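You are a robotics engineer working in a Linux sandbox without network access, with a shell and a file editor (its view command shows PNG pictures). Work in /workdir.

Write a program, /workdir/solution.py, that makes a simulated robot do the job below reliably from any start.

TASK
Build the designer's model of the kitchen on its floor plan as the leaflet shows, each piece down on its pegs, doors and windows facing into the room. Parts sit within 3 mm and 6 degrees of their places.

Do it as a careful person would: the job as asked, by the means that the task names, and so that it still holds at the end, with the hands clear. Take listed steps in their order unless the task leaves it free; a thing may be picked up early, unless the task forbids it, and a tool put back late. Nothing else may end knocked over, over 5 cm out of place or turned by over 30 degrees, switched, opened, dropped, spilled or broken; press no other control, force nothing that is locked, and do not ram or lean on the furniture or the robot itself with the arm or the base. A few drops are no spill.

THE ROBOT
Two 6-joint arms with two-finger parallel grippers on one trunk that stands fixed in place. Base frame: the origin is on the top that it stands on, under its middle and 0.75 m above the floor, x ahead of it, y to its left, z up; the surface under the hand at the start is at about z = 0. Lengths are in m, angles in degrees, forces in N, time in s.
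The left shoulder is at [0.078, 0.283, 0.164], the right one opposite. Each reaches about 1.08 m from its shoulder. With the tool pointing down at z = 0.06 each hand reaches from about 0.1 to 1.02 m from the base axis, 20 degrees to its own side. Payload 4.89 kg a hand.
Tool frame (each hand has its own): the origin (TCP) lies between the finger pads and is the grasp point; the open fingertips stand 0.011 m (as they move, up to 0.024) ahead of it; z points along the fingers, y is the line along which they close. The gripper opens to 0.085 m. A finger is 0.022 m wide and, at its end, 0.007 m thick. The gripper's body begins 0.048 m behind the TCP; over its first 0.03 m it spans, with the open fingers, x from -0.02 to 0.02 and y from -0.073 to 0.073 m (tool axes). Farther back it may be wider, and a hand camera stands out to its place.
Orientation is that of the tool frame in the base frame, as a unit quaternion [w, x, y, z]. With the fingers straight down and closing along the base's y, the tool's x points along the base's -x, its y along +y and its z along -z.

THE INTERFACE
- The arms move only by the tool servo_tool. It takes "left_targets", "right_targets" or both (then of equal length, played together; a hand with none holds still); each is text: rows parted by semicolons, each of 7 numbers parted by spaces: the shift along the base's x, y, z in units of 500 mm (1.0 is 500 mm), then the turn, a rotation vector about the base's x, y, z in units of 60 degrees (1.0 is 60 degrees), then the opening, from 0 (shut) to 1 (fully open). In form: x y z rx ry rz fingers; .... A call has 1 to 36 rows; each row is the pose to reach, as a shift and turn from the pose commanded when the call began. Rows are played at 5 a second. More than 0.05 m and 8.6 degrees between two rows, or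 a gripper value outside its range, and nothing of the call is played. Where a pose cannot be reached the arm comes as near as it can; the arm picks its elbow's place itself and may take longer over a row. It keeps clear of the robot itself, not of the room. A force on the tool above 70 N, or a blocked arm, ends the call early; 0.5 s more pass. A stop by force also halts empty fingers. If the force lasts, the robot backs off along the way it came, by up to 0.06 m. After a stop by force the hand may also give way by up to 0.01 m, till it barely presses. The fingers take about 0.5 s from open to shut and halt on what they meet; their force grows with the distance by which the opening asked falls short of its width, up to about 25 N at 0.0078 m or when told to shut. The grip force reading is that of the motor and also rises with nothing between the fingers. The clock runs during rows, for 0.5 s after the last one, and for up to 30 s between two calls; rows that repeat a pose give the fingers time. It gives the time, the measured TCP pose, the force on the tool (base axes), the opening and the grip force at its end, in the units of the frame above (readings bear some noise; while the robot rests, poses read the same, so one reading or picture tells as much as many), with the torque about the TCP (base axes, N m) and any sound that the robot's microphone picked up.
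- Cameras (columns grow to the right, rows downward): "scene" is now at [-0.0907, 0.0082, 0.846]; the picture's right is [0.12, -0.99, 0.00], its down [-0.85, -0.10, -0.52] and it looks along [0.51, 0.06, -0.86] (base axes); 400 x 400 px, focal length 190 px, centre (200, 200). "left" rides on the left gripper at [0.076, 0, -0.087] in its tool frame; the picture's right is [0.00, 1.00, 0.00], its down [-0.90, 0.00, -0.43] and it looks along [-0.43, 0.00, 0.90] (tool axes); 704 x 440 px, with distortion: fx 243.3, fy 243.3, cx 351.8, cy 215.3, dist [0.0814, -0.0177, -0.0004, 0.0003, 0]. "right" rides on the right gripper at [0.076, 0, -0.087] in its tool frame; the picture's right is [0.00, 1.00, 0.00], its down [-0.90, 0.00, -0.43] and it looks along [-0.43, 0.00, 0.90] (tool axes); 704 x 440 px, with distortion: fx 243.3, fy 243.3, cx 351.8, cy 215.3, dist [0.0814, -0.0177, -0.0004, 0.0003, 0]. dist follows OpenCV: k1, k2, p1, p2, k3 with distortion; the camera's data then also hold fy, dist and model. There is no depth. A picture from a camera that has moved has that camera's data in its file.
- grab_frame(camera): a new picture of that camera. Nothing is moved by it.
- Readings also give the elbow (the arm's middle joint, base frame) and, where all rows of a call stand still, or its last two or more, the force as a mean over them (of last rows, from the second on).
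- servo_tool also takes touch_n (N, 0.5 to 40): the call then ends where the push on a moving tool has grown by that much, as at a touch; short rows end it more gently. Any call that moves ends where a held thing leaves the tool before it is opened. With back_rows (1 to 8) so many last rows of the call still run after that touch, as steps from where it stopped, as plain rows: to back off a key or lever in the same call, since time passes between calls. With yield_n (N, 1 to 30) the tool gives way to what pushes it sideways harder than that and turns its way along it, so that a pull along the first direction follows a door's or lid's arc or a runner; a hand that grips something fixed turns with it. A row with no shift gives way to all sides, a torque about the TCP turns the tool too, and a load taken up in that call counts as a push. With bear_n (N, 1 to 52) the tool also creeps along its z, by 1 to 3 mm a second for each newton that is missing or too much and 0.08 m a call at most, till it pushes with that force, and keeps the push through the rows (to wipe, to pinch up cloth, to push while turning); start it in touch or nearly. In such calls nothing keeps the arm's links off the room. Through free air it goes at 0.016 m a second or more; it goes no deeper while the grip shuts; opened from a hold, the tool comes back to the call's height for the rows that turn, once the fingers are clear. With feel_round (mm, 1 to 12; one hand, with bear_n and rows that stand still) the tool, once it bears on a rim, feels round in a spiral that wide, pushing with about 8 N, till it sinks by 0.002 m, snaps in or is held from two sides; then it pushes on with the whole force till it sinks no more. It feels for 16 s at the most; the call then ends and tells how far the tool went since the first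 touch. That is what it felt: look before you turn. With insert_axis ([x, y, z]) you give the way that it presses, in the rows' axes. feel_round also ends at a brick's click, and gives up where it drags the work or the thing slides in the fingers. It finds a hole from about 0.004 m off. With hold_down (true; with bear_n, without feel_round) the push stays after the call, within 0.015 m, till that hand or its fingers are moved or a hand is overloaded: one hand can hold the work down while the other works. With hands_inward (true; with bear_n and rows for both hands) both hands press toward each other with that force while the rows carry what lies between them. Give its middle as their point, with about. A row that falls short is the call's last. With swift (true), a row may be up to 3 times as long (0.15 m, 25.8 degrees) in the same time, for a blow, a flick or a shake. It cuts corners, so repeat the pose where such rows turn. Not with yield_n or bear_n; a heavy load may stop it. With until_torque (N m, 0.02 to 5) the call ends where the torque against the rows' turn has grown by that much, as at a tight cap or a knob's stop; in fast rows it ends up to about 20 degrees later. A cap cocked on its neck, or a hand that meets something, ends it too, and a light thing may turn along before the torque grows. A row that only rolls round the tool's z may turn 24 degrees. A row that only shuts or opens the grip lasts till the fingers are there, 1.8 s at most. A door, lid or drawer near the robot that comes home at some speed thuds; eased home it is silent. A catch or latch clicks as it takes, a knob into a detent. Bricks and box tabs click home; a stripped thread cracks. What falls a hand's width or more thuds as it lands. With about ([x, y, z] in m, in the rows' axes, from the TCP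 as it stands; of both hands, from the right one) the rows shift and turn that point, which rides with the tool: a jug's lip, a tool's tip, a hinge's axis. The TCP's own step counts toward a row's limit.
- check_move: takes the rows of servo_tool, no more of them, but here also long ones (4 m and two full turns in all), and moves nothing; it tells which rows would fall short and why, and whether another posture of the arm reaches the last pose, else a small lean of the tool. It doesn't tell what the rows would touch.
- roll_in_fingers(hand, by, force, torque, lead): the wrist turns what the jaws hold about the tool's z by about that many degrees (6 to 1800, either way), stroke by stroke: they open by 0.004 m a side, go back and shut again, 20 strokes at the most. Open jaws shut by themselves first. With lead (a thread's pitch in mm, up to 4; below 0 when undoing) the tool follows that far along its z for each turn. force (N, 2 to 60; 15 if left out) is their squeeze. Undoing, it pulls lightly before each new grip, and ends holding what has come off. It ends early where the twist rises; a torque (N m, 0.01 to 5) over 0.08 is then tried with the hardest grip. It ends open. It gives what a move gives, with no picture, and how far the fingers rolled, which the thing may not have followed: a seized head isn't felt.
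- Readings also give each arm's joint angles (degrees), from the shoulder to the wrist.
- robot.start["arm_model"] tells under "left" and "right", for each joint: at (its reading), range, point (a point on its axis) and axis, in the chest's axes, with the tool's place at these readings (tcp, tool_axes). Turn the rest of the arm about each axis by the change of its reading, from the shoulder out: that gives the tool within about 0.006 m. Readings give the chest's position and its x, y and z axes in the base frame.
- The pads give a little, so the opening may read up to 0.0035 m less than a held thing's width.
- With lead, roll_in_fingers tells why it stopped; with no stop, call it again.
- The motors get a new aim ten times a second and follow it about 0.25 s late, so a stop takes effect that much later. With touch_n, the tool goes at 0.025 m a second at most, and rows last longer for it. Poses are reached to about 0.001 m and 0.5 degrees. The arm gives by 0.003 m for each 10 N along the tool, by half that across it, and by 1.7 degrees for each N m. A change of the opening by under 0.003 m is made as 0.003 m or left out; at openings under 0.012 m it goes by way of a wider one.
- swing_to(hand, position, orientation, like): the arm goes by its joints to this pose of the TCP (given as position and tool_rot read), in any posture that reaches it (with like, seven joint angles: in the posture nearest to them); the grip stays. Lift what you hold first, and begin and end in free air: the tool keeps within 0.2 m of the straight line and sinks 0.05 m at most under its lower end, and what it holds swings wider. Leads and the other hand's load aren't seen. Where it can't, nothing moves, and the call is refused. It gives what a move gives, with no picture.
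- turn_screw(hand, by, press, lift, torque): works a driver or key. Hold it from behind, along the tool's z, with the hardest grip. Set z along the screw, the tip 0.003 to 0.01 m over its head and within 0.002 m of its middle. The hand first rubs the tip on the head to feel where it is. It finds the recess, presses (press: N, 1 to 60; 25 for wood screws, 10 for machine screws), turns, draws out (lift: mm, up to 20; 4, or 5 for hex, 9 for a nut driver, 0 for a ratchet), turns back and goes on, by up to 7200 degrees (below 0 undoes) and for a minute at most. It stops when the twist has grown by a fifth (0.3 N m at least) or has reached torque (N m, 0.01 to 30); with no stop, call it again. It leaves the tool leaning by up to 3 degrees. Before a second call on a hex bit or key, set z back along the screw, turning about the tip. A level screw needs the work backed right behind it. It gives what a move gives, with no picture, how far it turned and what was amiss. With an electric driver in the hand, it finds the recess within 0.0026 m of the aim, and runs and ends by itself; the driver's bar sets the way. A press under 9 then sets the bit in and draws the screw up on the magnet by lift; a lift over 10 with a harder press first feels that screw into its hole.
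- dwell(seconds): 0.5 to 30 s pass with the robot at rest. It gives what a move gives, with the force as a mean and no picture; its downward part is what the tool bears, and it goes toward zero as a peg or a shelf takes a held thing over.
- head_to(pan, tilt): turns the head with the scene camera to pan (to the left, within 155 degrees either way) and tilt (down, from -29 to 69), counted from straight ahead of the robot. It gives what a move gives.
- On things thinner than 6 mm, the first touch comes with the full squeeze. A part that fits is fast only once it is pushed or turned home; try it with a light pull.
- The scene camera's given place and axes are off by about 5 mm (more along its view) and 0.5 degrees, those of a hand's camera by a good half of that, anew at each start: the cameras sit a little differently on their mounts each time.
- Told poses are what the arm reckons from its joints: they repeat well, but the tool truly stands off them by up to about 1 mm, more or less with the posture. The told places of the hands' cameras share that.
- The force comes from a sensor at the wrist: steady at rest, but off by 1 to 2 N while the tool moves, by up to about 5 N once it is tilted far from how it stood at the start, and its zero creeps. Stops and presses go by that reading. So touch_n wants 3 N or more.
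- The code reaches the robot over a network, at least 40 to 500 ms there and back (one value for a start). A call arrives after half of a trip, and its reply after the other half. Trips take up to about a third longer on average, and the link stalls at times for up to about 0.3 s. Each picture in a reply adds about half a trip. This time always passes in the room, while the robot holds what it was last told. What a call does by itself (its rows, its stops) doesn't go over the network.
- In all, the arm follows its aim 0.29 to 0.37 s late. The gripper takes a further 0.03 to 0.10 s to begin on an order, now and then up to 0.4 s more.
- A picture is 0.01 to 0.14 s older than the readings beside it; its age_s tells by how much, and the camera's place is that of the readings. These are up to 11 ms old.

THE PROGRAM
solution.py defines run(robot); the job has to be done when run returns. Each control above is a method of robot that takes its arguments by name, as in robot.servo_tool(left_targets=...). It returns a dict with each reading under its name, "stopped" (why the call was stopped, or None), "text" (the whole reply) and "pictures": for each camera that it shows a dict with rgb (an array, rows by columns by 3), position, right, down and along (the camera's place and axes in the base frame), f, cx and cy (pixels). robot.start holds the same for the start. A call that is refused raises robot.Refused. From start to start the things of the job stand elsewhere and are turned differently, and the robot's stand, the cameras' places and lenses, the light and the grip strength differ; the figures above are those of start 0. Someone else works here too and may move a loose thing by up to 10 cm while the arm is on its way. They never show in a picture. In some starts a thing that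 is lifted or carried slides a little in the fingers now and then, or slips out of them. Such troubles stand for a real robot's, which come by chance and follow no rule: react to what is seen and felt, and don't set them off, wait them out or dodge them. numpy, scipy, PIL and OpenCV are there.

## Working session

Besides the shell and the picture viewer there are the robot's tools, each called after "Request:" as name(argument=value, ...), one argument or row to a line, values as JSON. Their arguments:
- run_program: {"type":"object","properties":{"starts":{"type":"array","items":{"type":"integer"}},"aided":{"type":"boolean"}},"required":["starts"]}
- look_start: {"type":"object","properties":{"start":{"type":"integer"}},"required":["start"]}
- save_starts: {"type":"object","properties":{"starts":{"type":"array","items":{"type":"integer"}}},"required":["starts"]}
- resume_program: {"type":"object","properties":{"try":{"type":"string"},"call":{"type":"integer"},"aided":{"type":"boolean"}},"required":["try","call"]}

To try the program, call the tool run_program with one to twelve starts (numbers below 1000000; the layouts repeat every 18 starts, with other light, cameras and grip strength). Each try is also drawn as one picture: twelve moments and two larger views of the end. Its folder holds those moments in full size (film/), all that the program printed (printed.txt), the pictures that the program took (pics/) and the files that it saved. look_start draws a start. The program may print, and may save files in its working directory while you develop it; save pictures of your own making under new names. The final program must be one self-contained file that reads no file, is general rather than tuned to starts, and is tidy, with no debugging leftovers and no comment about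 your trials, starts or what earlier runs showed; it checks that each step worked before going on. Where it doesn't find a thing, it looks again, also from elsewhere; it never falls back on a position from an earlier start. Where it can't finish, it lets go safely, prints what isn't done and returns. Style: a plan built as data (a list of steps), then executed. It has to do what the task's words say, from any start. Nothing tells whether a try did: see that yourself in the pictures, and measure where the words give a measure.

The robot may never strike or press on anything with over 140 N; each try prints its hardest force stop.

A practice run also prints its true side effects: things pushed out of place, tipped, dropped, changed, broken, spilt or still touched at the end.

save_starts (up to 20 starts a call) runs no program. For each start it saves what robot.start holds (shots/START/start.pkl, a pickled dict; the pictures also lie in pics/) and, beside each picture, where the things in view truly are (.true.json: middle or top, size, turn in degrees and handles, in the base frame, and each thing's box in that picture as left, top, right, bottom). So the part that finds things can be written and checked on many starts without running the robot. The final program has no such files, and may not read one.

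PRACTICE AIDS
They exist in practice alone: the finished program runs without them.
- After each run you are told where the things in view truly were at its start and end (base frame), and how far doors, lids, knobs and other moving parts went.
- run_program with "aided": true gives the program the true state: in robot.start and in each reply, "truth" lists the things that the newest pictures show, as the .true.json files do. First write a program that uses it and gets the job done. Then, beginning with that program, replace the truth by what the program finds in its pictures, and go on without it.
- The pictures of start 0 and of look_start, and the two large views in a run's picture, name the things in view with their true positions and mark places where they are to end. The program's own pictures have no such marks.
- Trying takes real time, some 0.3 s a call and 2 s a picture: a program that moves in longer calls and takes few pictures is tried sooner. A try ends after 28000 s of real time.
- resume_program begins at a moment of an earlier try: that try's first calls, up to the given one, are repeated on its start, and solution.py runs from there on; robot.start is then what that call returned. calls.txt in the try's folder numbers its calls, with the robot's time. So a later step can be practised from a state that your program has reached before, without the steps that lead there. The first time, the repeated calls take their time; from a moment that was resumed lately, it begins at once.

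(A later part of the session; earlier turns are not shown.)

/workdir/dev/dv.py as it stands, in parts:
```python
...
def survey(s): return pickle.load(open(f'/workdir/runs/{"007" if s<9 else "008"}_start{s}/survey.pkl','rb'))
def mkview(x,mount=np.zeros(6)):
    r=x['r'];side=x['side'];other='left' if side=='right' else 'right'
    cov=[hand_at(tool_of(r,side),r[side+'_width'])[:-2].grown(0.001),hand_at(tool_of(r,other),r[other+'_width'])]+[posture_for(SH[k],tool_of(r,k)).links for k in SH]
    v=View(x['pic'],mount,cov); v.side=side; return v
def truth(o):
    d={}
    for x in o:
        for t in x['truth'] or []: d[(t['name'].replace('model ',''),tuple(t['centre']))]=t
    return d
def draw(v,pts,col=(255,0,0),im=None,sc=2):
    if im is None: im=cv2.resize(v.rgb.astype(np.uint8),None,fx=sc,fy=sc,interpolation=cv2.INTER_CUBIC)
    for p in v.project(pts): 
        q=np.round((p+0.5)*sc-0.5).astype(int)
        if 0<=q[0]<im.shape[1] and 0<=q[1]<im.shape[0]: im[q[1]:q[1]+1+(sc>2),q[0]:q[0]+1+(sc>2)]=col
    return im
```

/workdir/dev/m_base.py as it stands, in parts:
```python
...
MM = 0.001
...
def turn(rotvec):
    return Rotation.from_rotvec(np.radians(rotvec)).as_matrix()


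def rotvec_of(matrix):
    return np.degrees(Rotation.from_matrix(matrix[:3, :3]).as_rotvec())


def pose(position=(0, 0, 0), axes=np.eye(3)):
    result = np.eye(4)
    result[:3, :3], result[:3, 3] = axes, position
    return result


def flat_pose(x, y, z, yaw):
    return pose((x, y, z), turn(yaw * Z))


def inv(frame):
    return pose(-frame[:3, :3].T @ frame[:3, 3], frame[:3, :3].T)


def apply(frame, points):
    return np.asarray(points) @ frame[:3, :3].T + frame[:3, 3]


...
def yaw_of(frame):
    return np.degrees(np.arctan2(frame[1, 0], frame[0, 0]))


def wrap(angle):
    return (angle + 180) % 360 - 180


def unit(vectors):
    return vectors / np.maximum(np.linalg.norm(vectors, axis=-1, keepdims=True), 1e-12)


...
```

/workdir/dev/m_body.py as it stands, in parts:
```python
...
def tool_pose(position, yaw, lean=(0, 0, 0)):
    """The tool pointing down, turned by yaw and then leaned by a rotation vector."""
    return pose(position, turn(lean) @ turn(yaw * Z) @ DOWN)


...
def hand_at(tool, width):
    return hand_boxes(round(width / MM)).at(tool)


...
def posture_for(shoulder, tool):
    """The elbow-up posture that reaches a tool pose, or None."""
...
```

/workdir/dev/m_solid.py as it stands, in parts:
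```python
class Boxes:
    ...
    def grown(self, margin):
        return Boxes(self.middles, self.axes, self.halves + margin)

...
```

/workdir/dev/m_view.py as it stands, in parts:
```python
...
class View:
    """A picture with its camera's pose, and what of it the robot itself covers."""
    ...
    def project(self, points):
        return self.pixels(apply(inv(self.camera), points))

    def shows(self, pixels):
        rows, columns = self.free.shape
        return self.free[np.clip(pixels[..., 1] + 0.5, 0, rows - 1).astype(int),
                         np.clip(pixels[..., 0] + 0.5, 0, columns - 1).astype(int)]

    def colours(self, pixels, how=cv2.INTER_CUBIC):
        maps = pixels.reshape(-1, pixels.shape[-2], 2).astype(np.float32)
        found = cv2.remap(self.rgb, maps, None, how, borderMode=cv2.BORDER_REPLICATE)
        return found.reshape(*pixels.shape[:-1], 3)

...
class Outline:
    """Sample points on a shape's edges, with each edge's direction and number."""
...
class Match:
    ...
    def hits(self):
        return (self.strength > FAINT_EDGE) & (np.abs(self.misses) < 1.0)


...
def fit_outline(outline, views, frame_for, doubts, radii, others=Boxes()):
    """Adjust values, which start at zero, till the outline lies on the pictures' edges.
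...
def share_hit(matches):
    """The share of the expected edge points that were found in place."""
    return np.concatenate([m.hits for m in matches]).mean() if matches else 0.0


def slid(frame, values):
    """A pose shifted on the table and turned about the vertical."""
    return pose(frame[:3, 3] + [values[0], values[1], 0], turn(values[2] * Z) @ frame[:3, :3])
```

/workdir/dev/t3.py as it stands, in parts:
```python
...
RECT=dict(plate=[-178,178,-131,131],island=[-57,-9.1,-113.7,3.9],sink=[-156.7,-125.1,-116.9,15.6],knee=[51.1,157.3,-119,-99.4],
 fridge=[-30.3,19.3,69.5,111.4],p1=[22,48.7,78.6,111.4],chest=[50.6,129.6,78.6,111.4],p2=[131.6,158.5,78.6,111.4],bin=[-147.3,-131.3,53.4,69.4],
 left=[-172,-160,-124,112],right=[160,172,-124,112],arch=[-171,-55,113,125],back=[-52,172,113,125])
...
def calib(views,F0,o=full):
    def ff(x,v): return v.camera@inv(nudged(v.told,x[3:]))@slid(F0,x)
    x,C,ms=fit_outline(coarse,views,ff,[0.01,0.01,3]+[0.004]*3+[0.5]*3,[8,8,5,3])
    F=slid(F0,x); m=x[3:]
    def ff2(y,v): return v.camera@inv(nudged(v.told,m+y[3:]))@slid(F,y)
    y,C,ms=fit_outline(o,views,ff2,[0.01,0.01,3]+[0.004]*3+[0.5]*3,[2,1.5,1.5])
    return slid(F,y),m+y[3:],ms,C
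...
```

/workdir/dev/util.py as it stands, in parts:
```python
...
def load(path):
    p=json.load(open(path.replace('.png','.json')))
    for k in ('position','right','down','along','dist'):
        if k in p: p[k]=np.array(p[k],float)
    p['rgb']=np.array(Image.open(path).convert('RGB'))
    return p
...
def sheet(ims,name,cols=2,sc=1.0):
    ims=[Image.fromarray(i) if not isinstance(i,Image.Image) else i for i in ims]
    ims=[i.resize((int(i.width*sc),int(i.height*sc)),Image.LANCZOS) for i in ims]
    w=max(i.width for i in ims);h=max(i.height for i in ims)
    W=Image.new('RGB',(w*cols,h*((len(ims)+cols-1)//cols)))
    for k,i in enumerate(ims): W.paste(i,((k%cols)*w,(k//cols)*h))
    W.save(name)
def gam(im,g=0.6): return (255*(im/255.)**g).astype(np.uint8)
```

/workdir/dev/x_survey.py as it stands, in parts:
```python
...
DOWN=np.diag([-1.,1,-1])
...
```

View /tmp/ortho20.png

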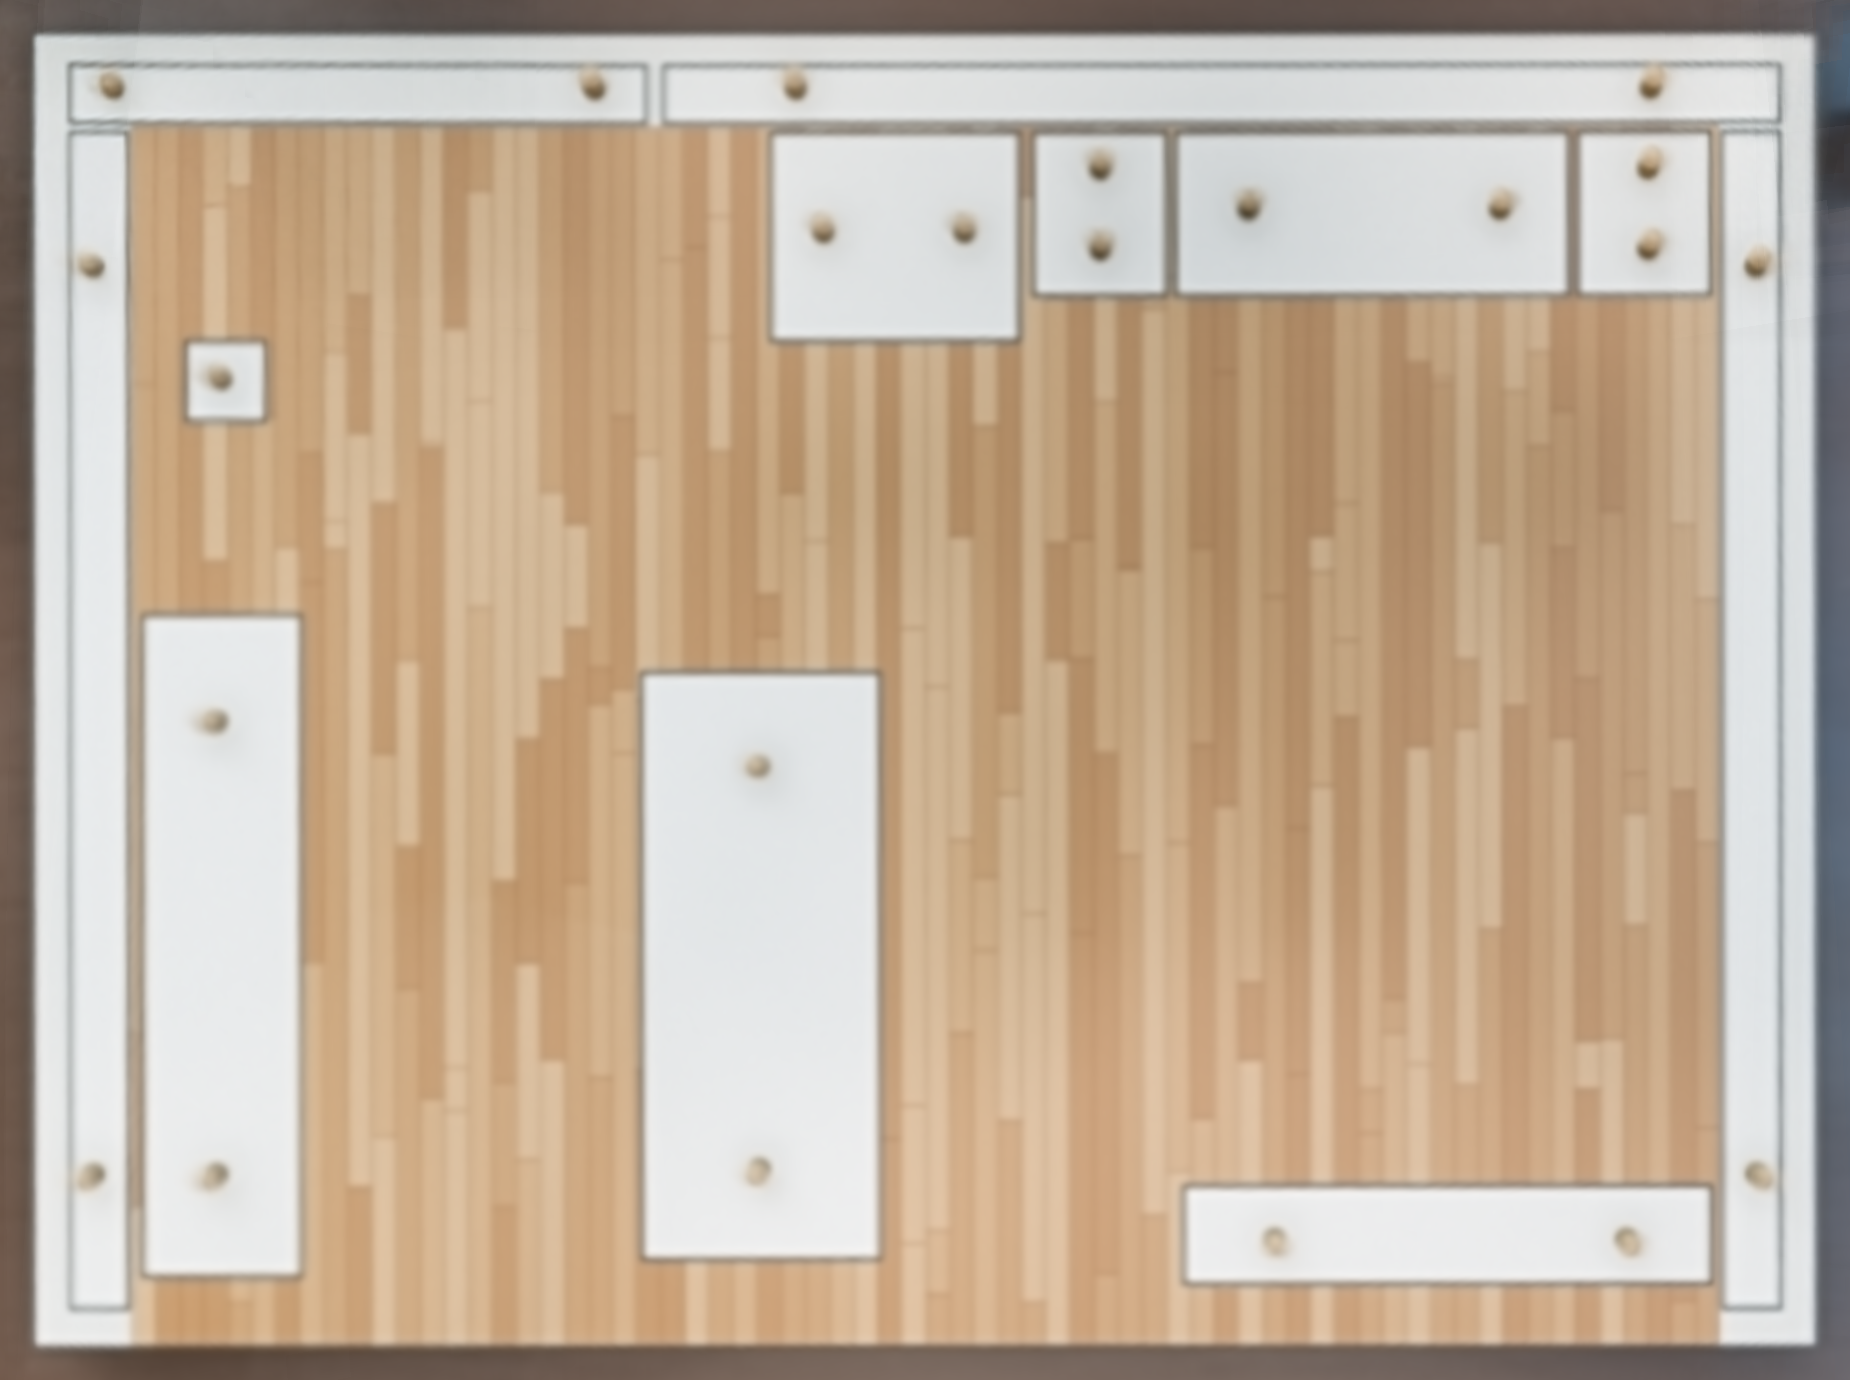

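```bash
cd /workdir; cat > dev/t6.py <<'E'
from t3 import *
R=5
xs=(np.arange(-185*R,185*R)+0.5)/R; ys=(np.arange(138*R,-138*R,-1)-0.5)/R
im=np.load('/tmp/ortho20.npy'); g=im[...,0]
def prof(axis,a,b,c):
    if axis=='x': p=g[(ys>a)&(ys<b)].mean(0); t=xs
    else: p=g[:,(xs>a)&(xs<b)].mean(1); t=ys
    m=np.abs(t-c)<1.3; k=np.flatnonzero(m)[p[m].argmin()]
    q=np.polyfit(t[k-2:k+3]-t[k],p[k-2:k+3],2); return round(float(t[k]-q[1]/2/q[0]),2)
for n,(x0,x1,y0,y1) in RECT.items():
    if n=='plate': continue
    r=[prof('x',y0+2,y1-2,x0),prof('x',y0+2,y1-2,x1),prof('y',x0+2,x1-2,y0),prof('y',x0+2,x1-2,y1)]
    print(n,r,'centre',round((r[0]+r[1])/2,2),round((r[2]+r[3])/2,2),'size',round(r[1]-r[0],2),round(r[3]-r[2],2))
pegs=[(112,86),(594,86),(795,86),(1651,86),(91,265),(91,1175),(1756,263),(1757,1175),(220,377),(213,720),(213,1175),(757,766),(757,1170),(1274,1241),(1628,1241),(822,228),(964,228),(1100,165),(1100,246),(1248,205),(1500,205),(1648,163),(1648,245)]
for z in (20,24):
  im=np.load(f'/tmp/ortho{z}.npy'); b=im[...,2]; out=[]
  for u,v in pegs:
    for it in range(4):
        yy,xx=np.mgrid[v-22:v+23,u-22:u+23]; w=np.clip(0.78-b[yy,xx],0,0.15)*((xx-u)**2+(yy-v)**2<17**2)
        cu,cv=(w*xx).sum()/w.sum(),(w*yy).sum()/w.sum(); u,v=int(round(cu)),int(round(cv))
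    out.append((round(float(np.interp(cu,np.arange(len(xs)),xs)),1),round(float(np.interp(cv,np.arange(len(ys)),ys)),1)))
  print(z,out)
a=np.array(Image.open('/tmp/ortho24.png')); Image.fromarray(a[20:460,600:1830]).save('/tmp/a.png')
E
python dev/t6.py
```

```text
island [-56.89, -8.66, -114.1, 3.71] centre -32.77 -55.2 size 48.23 117.81
sink [-156.8, -124.46, -117.67, 15.28] centre -140.63 -51.2 size 32.34 132.95
knee [51.63, 157.6, -118.95, -98.94] centre 104.61 -108.94 size 105.97 20.01
fridge [-31.07, 19.13, 69.56, 111.91] centre -5.97 90.73 size 50.2 42.35
p1 [21.42, 49.06, 78.57, 111.96] centre 35.24 95.26 size 27.64 33.39
chest [49.26, 129.56, 78.65, 112.01] centre 89.41 95.33 size 80.3 33.36
p2 [129.85, 157.23, 78.76, 111.99] centre 143.54 95.38 size 27.38 33.23
bin [-148.07, -131.51, 53.55, 69.98] centre -139.79 61.77 size 16.56 16.43
left [-171.0, -159.16, -123.82, 113.49] centre -165.08 -5.16 size 11.84 237.31
right [159.15, 171.1, -123.7, 111.71] centre 165.12 -6.0 size 11.95 235.41
arch [-171.08, -55.75, 113.15, 124.94] centre -113.42 119.05 size 115.33 11.79
back [-52.33, 170.97, 111.96, 124.99] centre 59.32 118.47 size 223.3 13.03
20 [(-162.6, 120.6), (-66.2, 120.5), (-25.9, 120.6), (145.4, 120.7), (-166.6, 84.5), (-166.3, -97.2), (166.5, 84.8), (166.5, -97.1), (-140.9, 62.1), (-141.7, -6.6), (-141.6, -97.1), (-33.1, -15.6), (-32.8, -95.9), (69.9, -109.9), (140.4, -110.0), (-20.3, 91.6), (7.9, 91.8), (35.1, 104.5), (35.1, 88.4), (64.8, 96.6), (115.3, 96.4), (144.9, 104.5), (145.0, 88.3)]
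24 [(-161.6, 119.6), (-65.6, 118.8), (-25.5, 118.8), (144.3, 118.8), (-165.1, 83.5), (-164.1, -96.3), (165.2, 83.3), (164.8, -96.2), (-139.5, 61.1), (-140.0, -6.8), (-139.5, -96.2), (-32.5, -15.9), (-32.1, -95.3), (69.6, -109.2), (139.2, -108.9), (-20.0, 90.0), (8.0, 90.2), (34.9, 102.7), (35.0, 86.9), (64.4, 94.8), (114.4, 94.7), (143.9, 102.6), (143.9, 86.7)]
```

View /tmp/a.png

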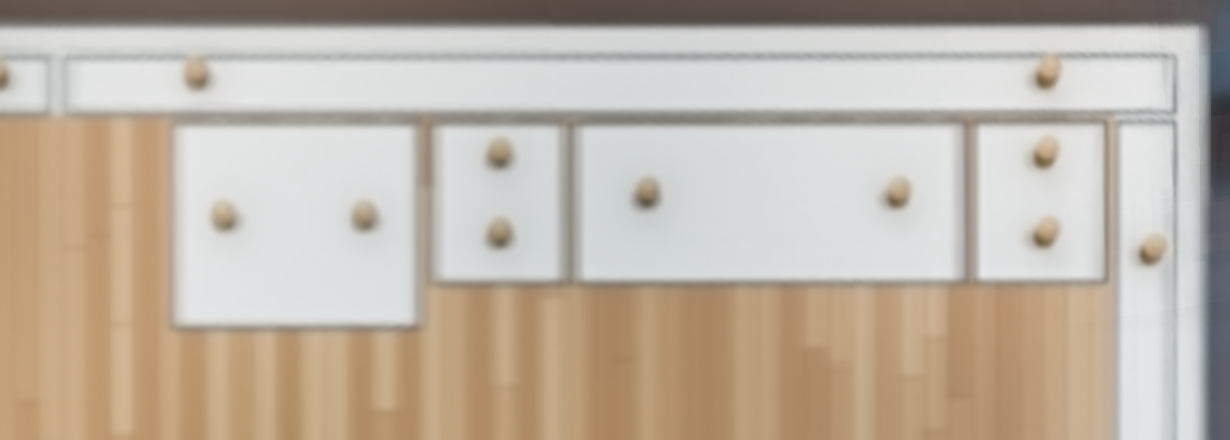

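```bash
cd /workdir; ls shots | head -30; python - <<'E'
import pickle,glob
for f in sorted(glob.glob('/workdir/shots/*/start.pkl'))[:3]:
    s=pickle.load(open(f,'rb'))
    print(f,[k for k in s]); print(s['chest position'])
    m=s['arm_model']['right']
    print(type(m), m if f.endswith('0/start.pkl') else '')
    break
import numpy as np
print({tuple(np.round(pickle.load(open(f,'rb'))['chest position'],3)) for f in glob.glob('/workdir/shots/*/start.pkl')})
for f in sorted(glob.glob('/workdir/shots/*/start.pkl')):
    s=pickle.load(open(f,'rb')); print(f.split('/')[-2],np.round(s['left_position'],2),np.round(s['right_position'],2),s['right_joint angles'][0],s['left_joint angles'][0])
E
```

```text
0
1
10
11
12
13
14
15
16
17
2
3
4
5
6
7
8
9
/workdir/shots/0/start.pkl ['stopped', 'text', 'time', 'left_position', 'left_tool_rot', 'left_contact_force', 'left_torque', 'left_width', 'left_gripper_force', 'left_joint angles', 'left_elbow', 'right_position', 'right_tool_rot', 'right_contact_force', 'right_torque', 'right_width', 'right_gripper_force', 'right_joint angles', 'right_elbow', 'chest position', 'chest axes', 'head pan, tilt', 'pictures', 'arm_model']
[-0.0001, 0.0001, 0.1639]
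<class 'dict'> {'at': [20.91, 12.0, 0.0, 77.3, 89.33, 90.0, 20.96], 'range': [[-170.0, 170.0], [-95.0, 112.0], [0.0, 0.0], [2.0, 164.0], [-66.0, 273.0], [-170.0, 170.0], [-175.0, 175.0]], 'point': [[0.06, -0.42, 0.0], [0.0107, -0.2911, 0.0], [0.0107, -0.2911, 0.0], [0.1401, -0.3819, 0.4157], [0.5062, -0.242, 0.4205], [0.4609, -0.1234, 0.4205], [0.5543, -0.0876, 0.3206]], 'axis': [[0.0, 0.0, 1.0], [-0.357, 0.9341, 0.0], [0.0, 0.0, 0.0], [-0.357, 0.9341, 0.0], [0.357, -0.9341, 0.0], [-0.9341, -0.357, -0.0004], [0.0004, 0.0001, -1.0]], 'slides': [False, False, False, False, False, False, False], 'tcp': [0.5544, -0.0876, 0.1785], 'tool_axes': [[-1.0, 0.0008, -0.0004], [0.0008, 1.0, 0.0001], [0.0004, 0.0001, -1.0]]}
{(np.float64(-0.0), np.float64(0.0), np.float64(0.164))}
0 [0.53 0.35 0.36] [ 0.55 -0.09  0.34] 20.9 -7.7
1 [0.46 0.38 0.27] [ 0.55 -0.1   0.26] 20.1 -13.6
10 [0.54 0.26 0.33] [ 0.52 -0.21  0.35] 9.3 2.9
11 [0.64 0.23 0.26] [ 0.53 -0.19  0.36] 11.1 5.9
12 [0.61 0.4  0.29] [ 0.55 -0.1   0.31] 20.2 -11.8
13 [0.5  0.25 0.35] [ 0.62 -0.27  0.25] 2.0 4.4
14 [0.65 0.48 0.33] [ 0.55 -0.1   0.28] 19.9 -18.9
15 [0.56 0.46 0.36] [ 0.55 -0.11  0.29] 18.9 -20.5
16 [0.6  0.41 0.34] [ 0.61 -0.17  0.3 ] 11.9 -13.3
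17 [0.55 0.4  0.31] [ 0.56 -0.04  0.34] 24.9 -14.2
2 [0.5  0.59 0.32] [0.48 0.   0.34] 32.4 -38.2
3 [0.55 0.48 0.29] [ 0.55 -0.09  0.35] 20.8 -22.3
4 [0.48 0.42 0.28] [ 0.55 -0.09  0.26] 20.8 -18.9
5 [0.57 0.28 0.36] [ 0.57 -0.22  0.32] 6.8 0.2
6 [0.59 0.3  0.26] [ 0.53 -0.18  0.34] 12.1 -1.4
7 [0.51 0.37 0.3 ] [ 0.55 -0.12  0.32] 17.7 -11.3
8 [0.46 0.32 0.35] [ 0.56 -0.07  0.33] 22.3 -4.3
9 [0.56 0.43 0.34] [ 0.56 -0.07  0.3 ] 22.2 -16.5
```

```bash
cd /workdir; cat > dev/m_arm.py <<'E'


# ----------------------------------------------------------------------------
# An arm: its moves and its camera
# ----------------------------------------------------------------------------

ROW_SHIFT, ROW_TURN, MOST_ROWS = 0.045, 8.0, 36


class Trouble(Exception):
    """A step went wrong in a way that a fresh look may mend."""


class Arm:
    def __init__(self, robot, side):
        self.robot, self.side, self.reading = robot, side, robot.start
        self.shoulder = np.add(robot.start["chest position"], robot.start["arm_model"][side]["point"][0])
        self.inward = -np.sign(self.shoulder[1])
        self.aim = self.tool
        self.opening = FULL_OPENING
        self.mount = np.zeros(6)
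        self.other = None

    @property
    def tool(self):
        w, x, y, z = self.reading[f"{self.side}_tool_rot"]
        return pose(self.reading[f"{self.side}_position"], Rotation.from_quat([x, y, z, w]).as_matrix())

    @property
    def width(self):
        return self.reading[f"{self.side}_width"]

    @property
    def force(self):
        return np.array(self.reading[f"{self.side}_contact_force"])

    def posture(self, tool):
        return posture_for(self.shoulder, tool)

    def body(self):
        """The hand and the links, as they stand now."""
        return hand_at(self.aim, self.width), self.posture(self.aim).links

    def yaw_and_lean(self, tool):
        """A tool pose as tool_pose takes it, with the yaw counted as the wrist winds."""
        axis = np.cross(-Z, tool[:3, 2])
        lean = unit(axis) * np.degrees(np.arctan2(np.linalg.norm(axis), -tool[2, 2]))
        posture = self.posture(tool)
        about = posture.heading + posture.twist
        return about + wrap(yaw_of(turn(-lean) @ tool[:3, :3] @ DOWN) - about), lean

    def between(self, start, end, shift, angle, eased=False):
        """The poses from start to end in steps of at most that shift and angle."""
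        (yaw, lean), (end_yaw, end_lean) = self.yaw_and_lean(start), self.yaw_and_lean(end)
        way = end[:3, 3] - start[:3, 3]
        swing = np.hypot(end_yaw - yaw, np.linalg.norm(end_lean - lean))
        count = int(np.ceil(max(np.linalg.norm(way) / shift, swing / angle, 1)))
        paces = np.r_[0.35, 0.7, np.ones(max(count - 2, 0)), 0.7, 0.35] if eased and count > 1 else np.ones(count)
        return [tool_pose(start[:3, 3] + part * way, yaw + part * (end_yaw - yaw), lean + part * (end_lean - lean))
                for part in np.cumsum(paces) / paces.sum()]

    def play(self, poses, **options):
        """Play poses as rows; returns why the robot stopped short, or None."""
        while poses:
            steps = [np.linalg.norm(rotvec_of(b @ inv(a))) for a, b in zip([self.aim] + poses, poses)]
            count = min(MOST_ROWS, np.searchsorted(np.cumsum(steps), 170))
            rows = [np.r_[(p[:3, 3] - self.aim[:3, 3]) / 0.5, rotvec_of(p @ inv(self.aim)) / 60,
                          self.opening / FULL_OPENING] for p in poses[:count]]
            text = "; ".join(" ".join(f"{value:.6f}" for value in row) for row in rows)
            self.reading = self.robot.servo_tool(**{f"{self.side}_targets": text}, **options)
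            if self.reading["stopped"]:
                self.aim = self.tool
                return self.reading["stopped"]
            self.aim, poses = poses[count - 1], poses[count:]
        return None

    def move(self, end, pace=1.0, **options):
        """Go straight to a pose through free air."""
        poses = self.between(self.aim, end, pace * ROW_SHIFT, pace * ROW_TURN, eased=True)
        stopped = self.play(poses, **options)
        if stopped:
            raise Trouble(f"the {self.side} arm was stopped: {stopped}")
        if np.linalg.norm(self.tool[:3, 3] - end[:3, 3]) > 5 * MM:
            self.aim = self.tool
            raise Trouble(f"the {self.side} arm fell short")

    def set_opening(self, opening):
        self.opening = np.clip(opening, 0, FULL_OPENING)
        self.play([self.aim] * 2)

    def look(self):
        picture = self.robot.grab_frame(camera=self.side)["pictures"][self.side]
        hand, links = self.body()
        view = View(picture, self.mount, [hand[:-2].grown(MM), links, *self.other.body()])
        view.side = self.side
        return view
E
```

```text
(no output)
```

```bash
cd /workdir; cat > dev/t4.py <<'E'
from dv import *
import json
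for s in range(18):
    o=survey(s); T=truth(o)
    f=[v for k,v in T.items() if k[0]=='floor'][0]
    print(s,f['centre'][:2],f['yaw'],[(k[0],v['centre'],v.get('size'),v.get('yaw')) for k,v in T.items() if 'leaf' in k[0] or 'strip' in k[0]])
o=survey(0)
print([v for k,v in truth(o).items() if 'leaf' in k[0] or 'strip' in k[0]][:3])
ims=[o[i]['pic']['rgb'] for i in (0,1,7,17)]
Image.fromarray(np.vstack([np.hstack(ims[:2]),np.hstack(ims[2:])])).save('/tmp/a.png')
E
python dev/t4.py
```

```text
0 [0.346, 0.046] -89.0 []
1 [0.364, 0.051] -91.0 []
2 [0.35, 0.058] -94.0 []
3 [0.351, 0.041] -88.0 []
4 [0.362, 0.054] -91.0 []
5 [0.36, -0.049] -85.0 []
6 [0.365, 0.004] -93.0 []
7 [0.368, 0.037] -89.0 []
8 [0.358, 0.049] -90.0 []
9 [0.337, 0.04] -90.0 []
10 [0.353, -0.059] -85.0 []
11 [0.263, -0.071] -93.0 []
12 [0.346, 0.054] -88.0 []
13 [0.349, -0.057] -89.0 []
14 [0.361, 0.057] -94.0 []
15 [0.357, 0.027] -92.0 []
16 [0.369, 0.036] -91.0 []
17 [0.348, 0.037] -91.0 []
[]
```

View /tmp/a.png

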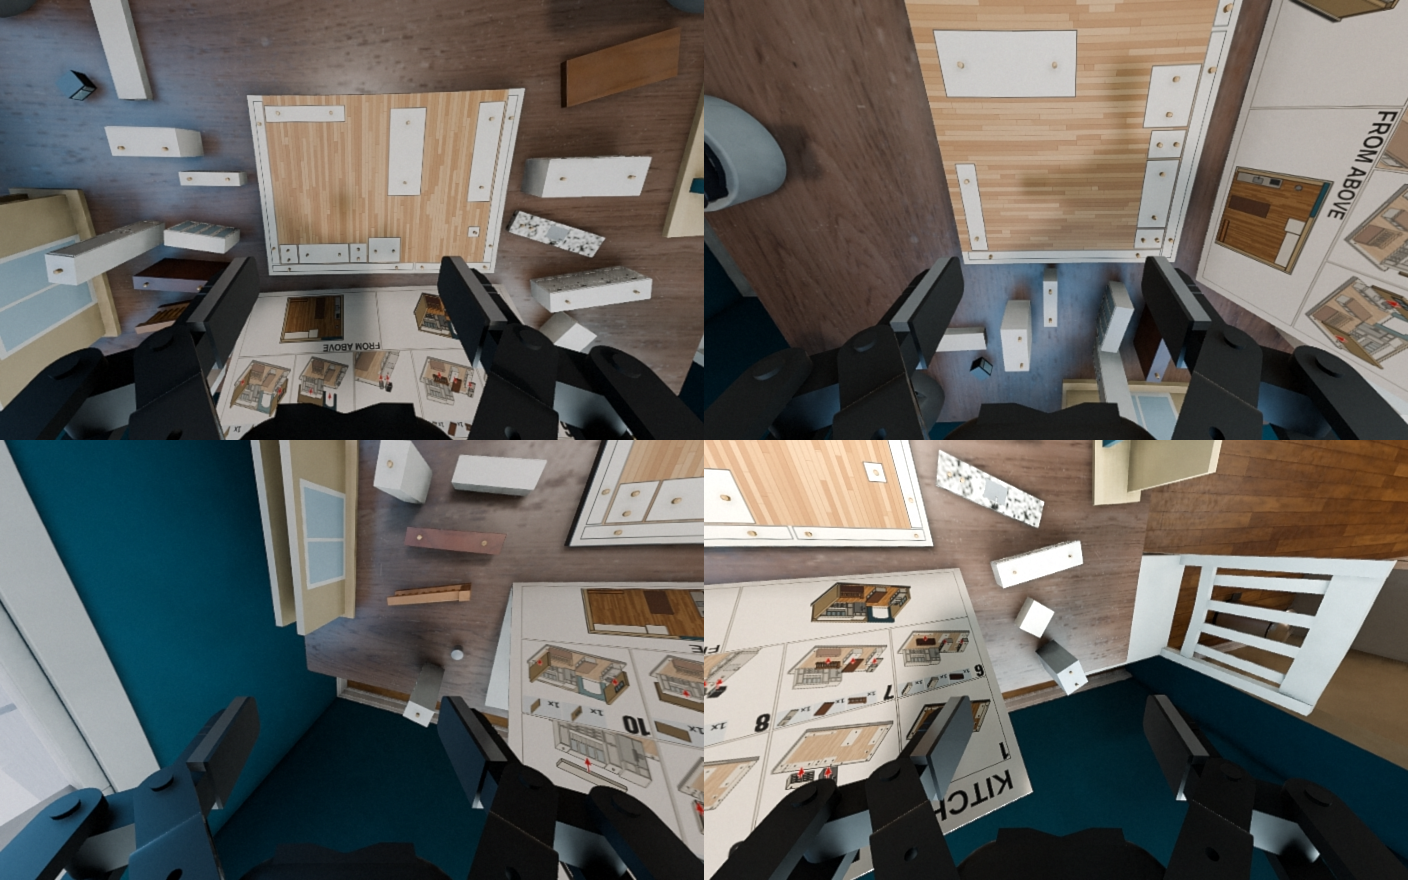

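```bash
cd /workdir; cat > dev/m_floor.py <<'E'


# ----------------------------------------------------------------------------
# The floor plan and the leaflet
# ----------------------------------------------------------------------------

def rectangle(x0, x1, y0, y1, z):
    """The edges of a level rectangle, given in mm, counter-clockwise."""
    corners = np.array([(x0, y0, z), (x1, y0, z), (x1, y1, z), (x0, y1, z)]) * MM
    return list(zip(corners, np.roll(corners, -1, axis=0)))
E
cat > dev/t7.py <<'E'
from t3 import *
CAL={}
for s in range(18):
    o=survey(s); t=[v for k,v in truth(o).items() if k[0]=='floor'][0]
    F0=flat_pose(*t['centre'][:2],0,t['yaw']); CAL[s]={}
    for side,ids in (('right',range(4)),('left',range(10,14))):
        F,m,ms,C=calib([mkview(o[i]) for i in ids],F0); CAL[s][side]=m; CAL[s]['F']=F
pickle.dump(CAL,open('dev/cal.pkl','wb'))
E
python dev/t7.py; cat > dev/t8.py <<'E'
from dv import *
CAL=pickle.load(open('dev/cal.pkl','rb'))
def views_of(s): return [mkview(x,CAL[s][x['side']]) for x in survey(s)]
def ortho(views,z,xs,ys):
    G=np.stack(list(np.meshgrid(xs,ys,indexing='ij'))+[np.full((len(xs),len(ys)),z)],-1).astype(np.float32)
    st=[]
    for v in views:
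        px=v.project(G); c=v.colours(px,cv2.INTER_LINEAR); c[~v.shows(px)]=np.nan; st.append(c)
    return np.nan_to_num(np.nanmedian(st,0))
if __name__=='__main__':
    ims=[]
    for s in (0,2,5,11,13,15):
        V=views_of(s); ims.append(gam(ortho(V,0,np.arange(1.0,-0.2,-0.0025),np.arange(0.85,-0.85,-0.0025)),0.7))
    sheet(ims,'/tmp/a.png',2)
E
python dev/t8.py 2>/dev/null
```

```text
(no output)
```

View /tmp/a.png

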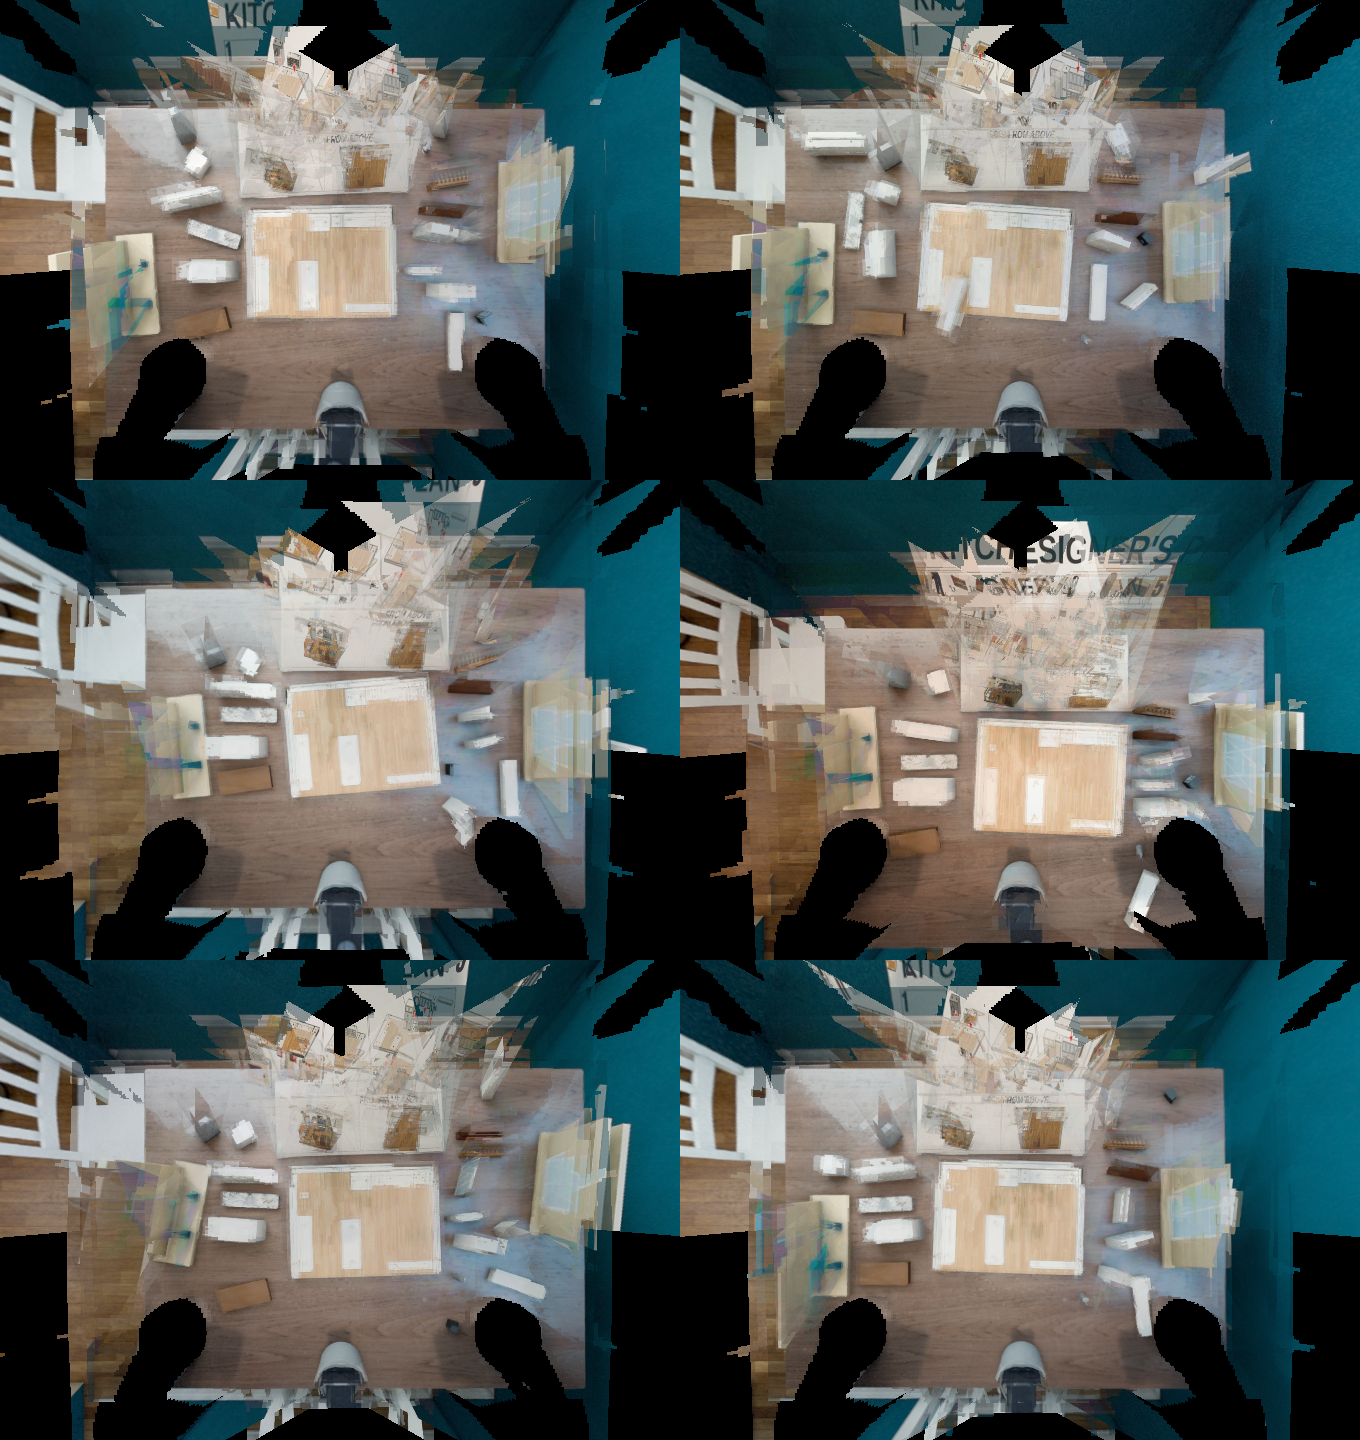

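```bash
cd /workdir; cat > dev/t9.py <<'E'
from t8 import *
ims=[]
for s in (0,11):
    V=views_of(s)
    for ids in ((7,),(9,),(6,),(17,)):
        ims.append(gam(ortho([V[i] for i in ids],-0.75,np.arange(1.3,-0.3,-0.005),np.arange(1.0,-1.2,-0.005)),0.6))
        im=ims[-1]
        for x in np.arange(0,1.3,0.2): im[int((1.3-x)/0.005),::4]=(255,0,0)
        for y in np.arange(-1,1,0.2): im[::4,int((1-y)/0.005)]=(255,0,0)
sheet(ims,'/tmp/a.png',4)
E
python dev/t9.py 2>/dev/null
```

```text
(no output)
```

View /tmp/a.png

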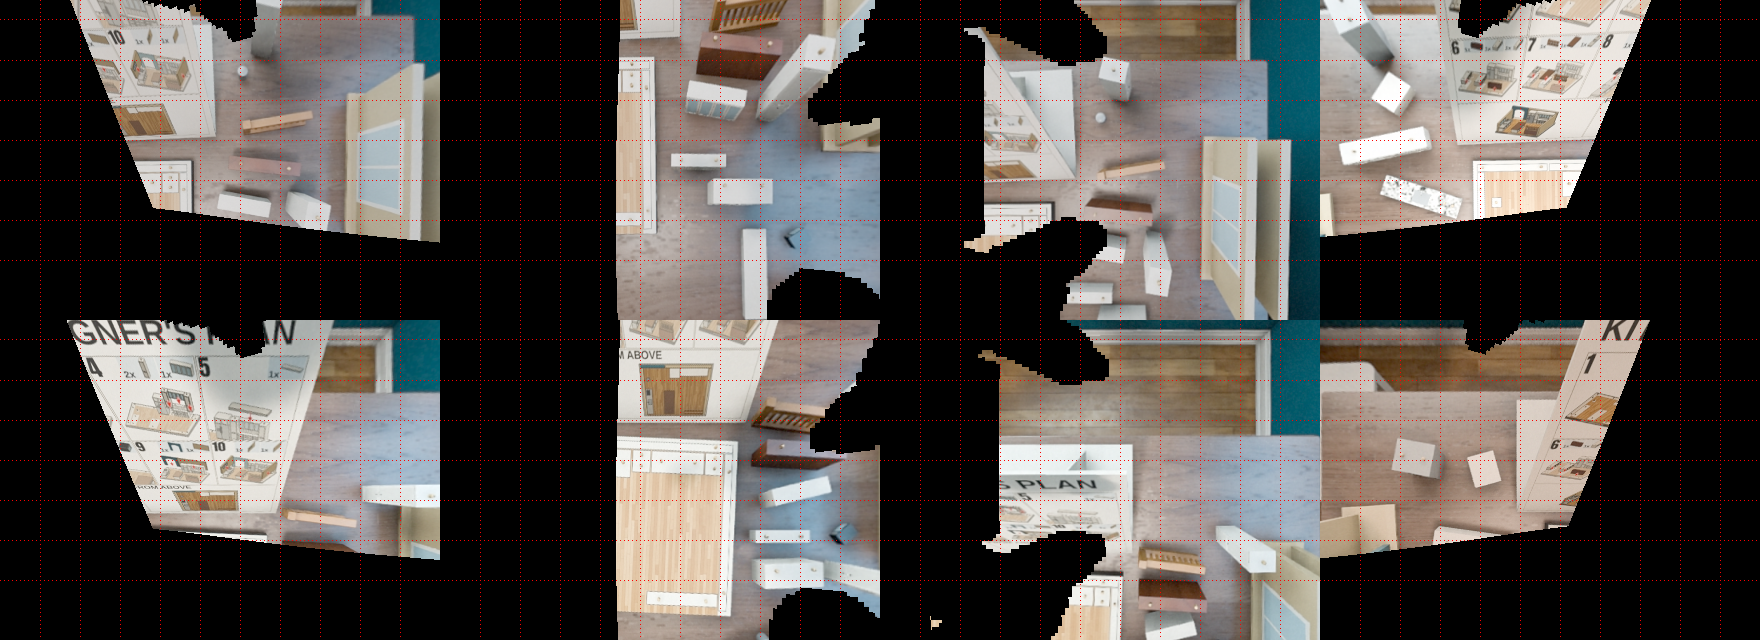

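```bash
cd /workdir; cat > dev/t9.py <<'E'
from t8 import *
W,L,LEAN=0.43,0.31,37
ol=Outline.of(rectangle(-215,215,0,310,0),0.008,printed=True)
def board(F,p): return F@pose((0,0,p[3]),turn((90-LEAN-p[2])*X))@np.diag([1+p[0],1+p[1],1,1])
ims=[]
for s in range(18):
    V=views_of(s); F=CAL[s]['F']; best=None; t=time.time()
    for dx in (-0.03,0,0.03):
      for dy in (0.15,0.18):
        B=F@pose((dx,dy,0))
        x,C,ms=fit_outline(ol,V,lambda v,_:board(slid(B,v),np.zeros(4)),[0.03,0.03,6],[20,12,8,5])
        sc=sum(m.hits.sum() for m in ms)
        if best is None or sc>best[0]: best=(sc,slid(B,x))
    B=best[1]
    x,C,ms=fit_outline(ol,V,lambda v,_:board(slid(B,v),v[3:]),[0.01,0.01,2,0.03,0.05,3,0.003],[8,6,4,3,2])
    B=slid(B,x); rel=inv(F)@B
    print(s,np.round(rel[:2,3],3),round(yaw_of(rel),1),round(yaw_of(B),1),'w',round(W*(1+x[3]),3),'l',round(L*(1+x[4]),3),'lean',round(LEAN+x[5],1),'z',round(x[6],4),round(share_hit(ms),2),round(time.time()-t,1))
    if s in (0,11):
        for i in (6,7): ims.append(draw(V[i],apply(board(B,x[3:]),ol.points),sc=1))
sheet(ims,'/tmp/a.png',2)
E
python dev/t9.py 2>/dev/null
```

```text
0 [0.006 0.165] 1.6 -87.7 w 0.428 l 0.311 lean 37.0 z 0.0064 0.65 0.7
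1 [0.009 0.156] 1.1 -90.1 w 0.43 l 0.31 lean 38.7 z 0.0069 0.67 0.7
2 [-0.013  0.17 ] 4.2 -90.0 w 0.429 l 0.31 lean 38.4 z 0.0066 0.62 0.7
3 [-0.037  0.169] -2.1 -90.0 w 0.433 l 0.303 lean 39.7 z 0.0072 0.58 0.7
4 [0.012 0.157] 0.8 -90.1 w 0.429 l 0.31 lean 37.2 z 0.0066 0.67 0.7
5 [0.025 0.158] -4.7 -89.9 w 0.424 l 0.31 lean 35.9 z 0.0064 0.71 0.6
6 [0.022 0.156] 2.5 -90.1 w 0.426 l 0.31 lean 38.0 z 0.0072 0.65 0.7
7 [-0.021  0.152] -1.0 -89.9 w 0.431 l 0.31 lean 39.2 z 0.007 0.6 0.7
8 [-0.003  0.15 ] 1.0 -89.6 w 0.428 l 0.304 lean 38.5 z 0.0069 0.66 0.6
9 [-0.001  0.183] -0.2 -90.1 w 0.427 l 0.31 lean 37.1 z 0.0065 0.62 0.7
10 [0.015 0.166] -5.2 -90.0 w 0.427 l 0.31 lean 38.4 z 0.0069 0.65 0.7
11 [-0.018  0.158] 2.6 -90.0 w 0.423 l 0.315 lean 35.8 z 0.0063 0.64 0.7
12 [-0.026  0.136] 0.2 -88.5 w 0.429 l 0.309 lean 36.9 z 0.0015 0.44 0.7
13 [-0.024  0.162] 0.4 -88.1 w 0.431 l 0.311 lean 38.9 z 0.007 0.59 0.7
14 [0.008 0.16 ] 3.6 -90.0 w 0.428 l 0.31 lean 37.2 z 0.0058 0.61 0.7
15 [-0.028  0.155] 1.9 -90.0 w 0.426 l 0.304 lean 37.4 z 0.0043 0.56 0.7
16 [-0.008  0.151] 1.4 -90.1 w 0.428 l 0.31 lean 37.4 z 0.0065 0.67 0.7
17 [-0.023  0.137] 0.4 -90.6 w 0.429 l 0.314 lean 37.6 z -0.0004 0.47 0.6
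```

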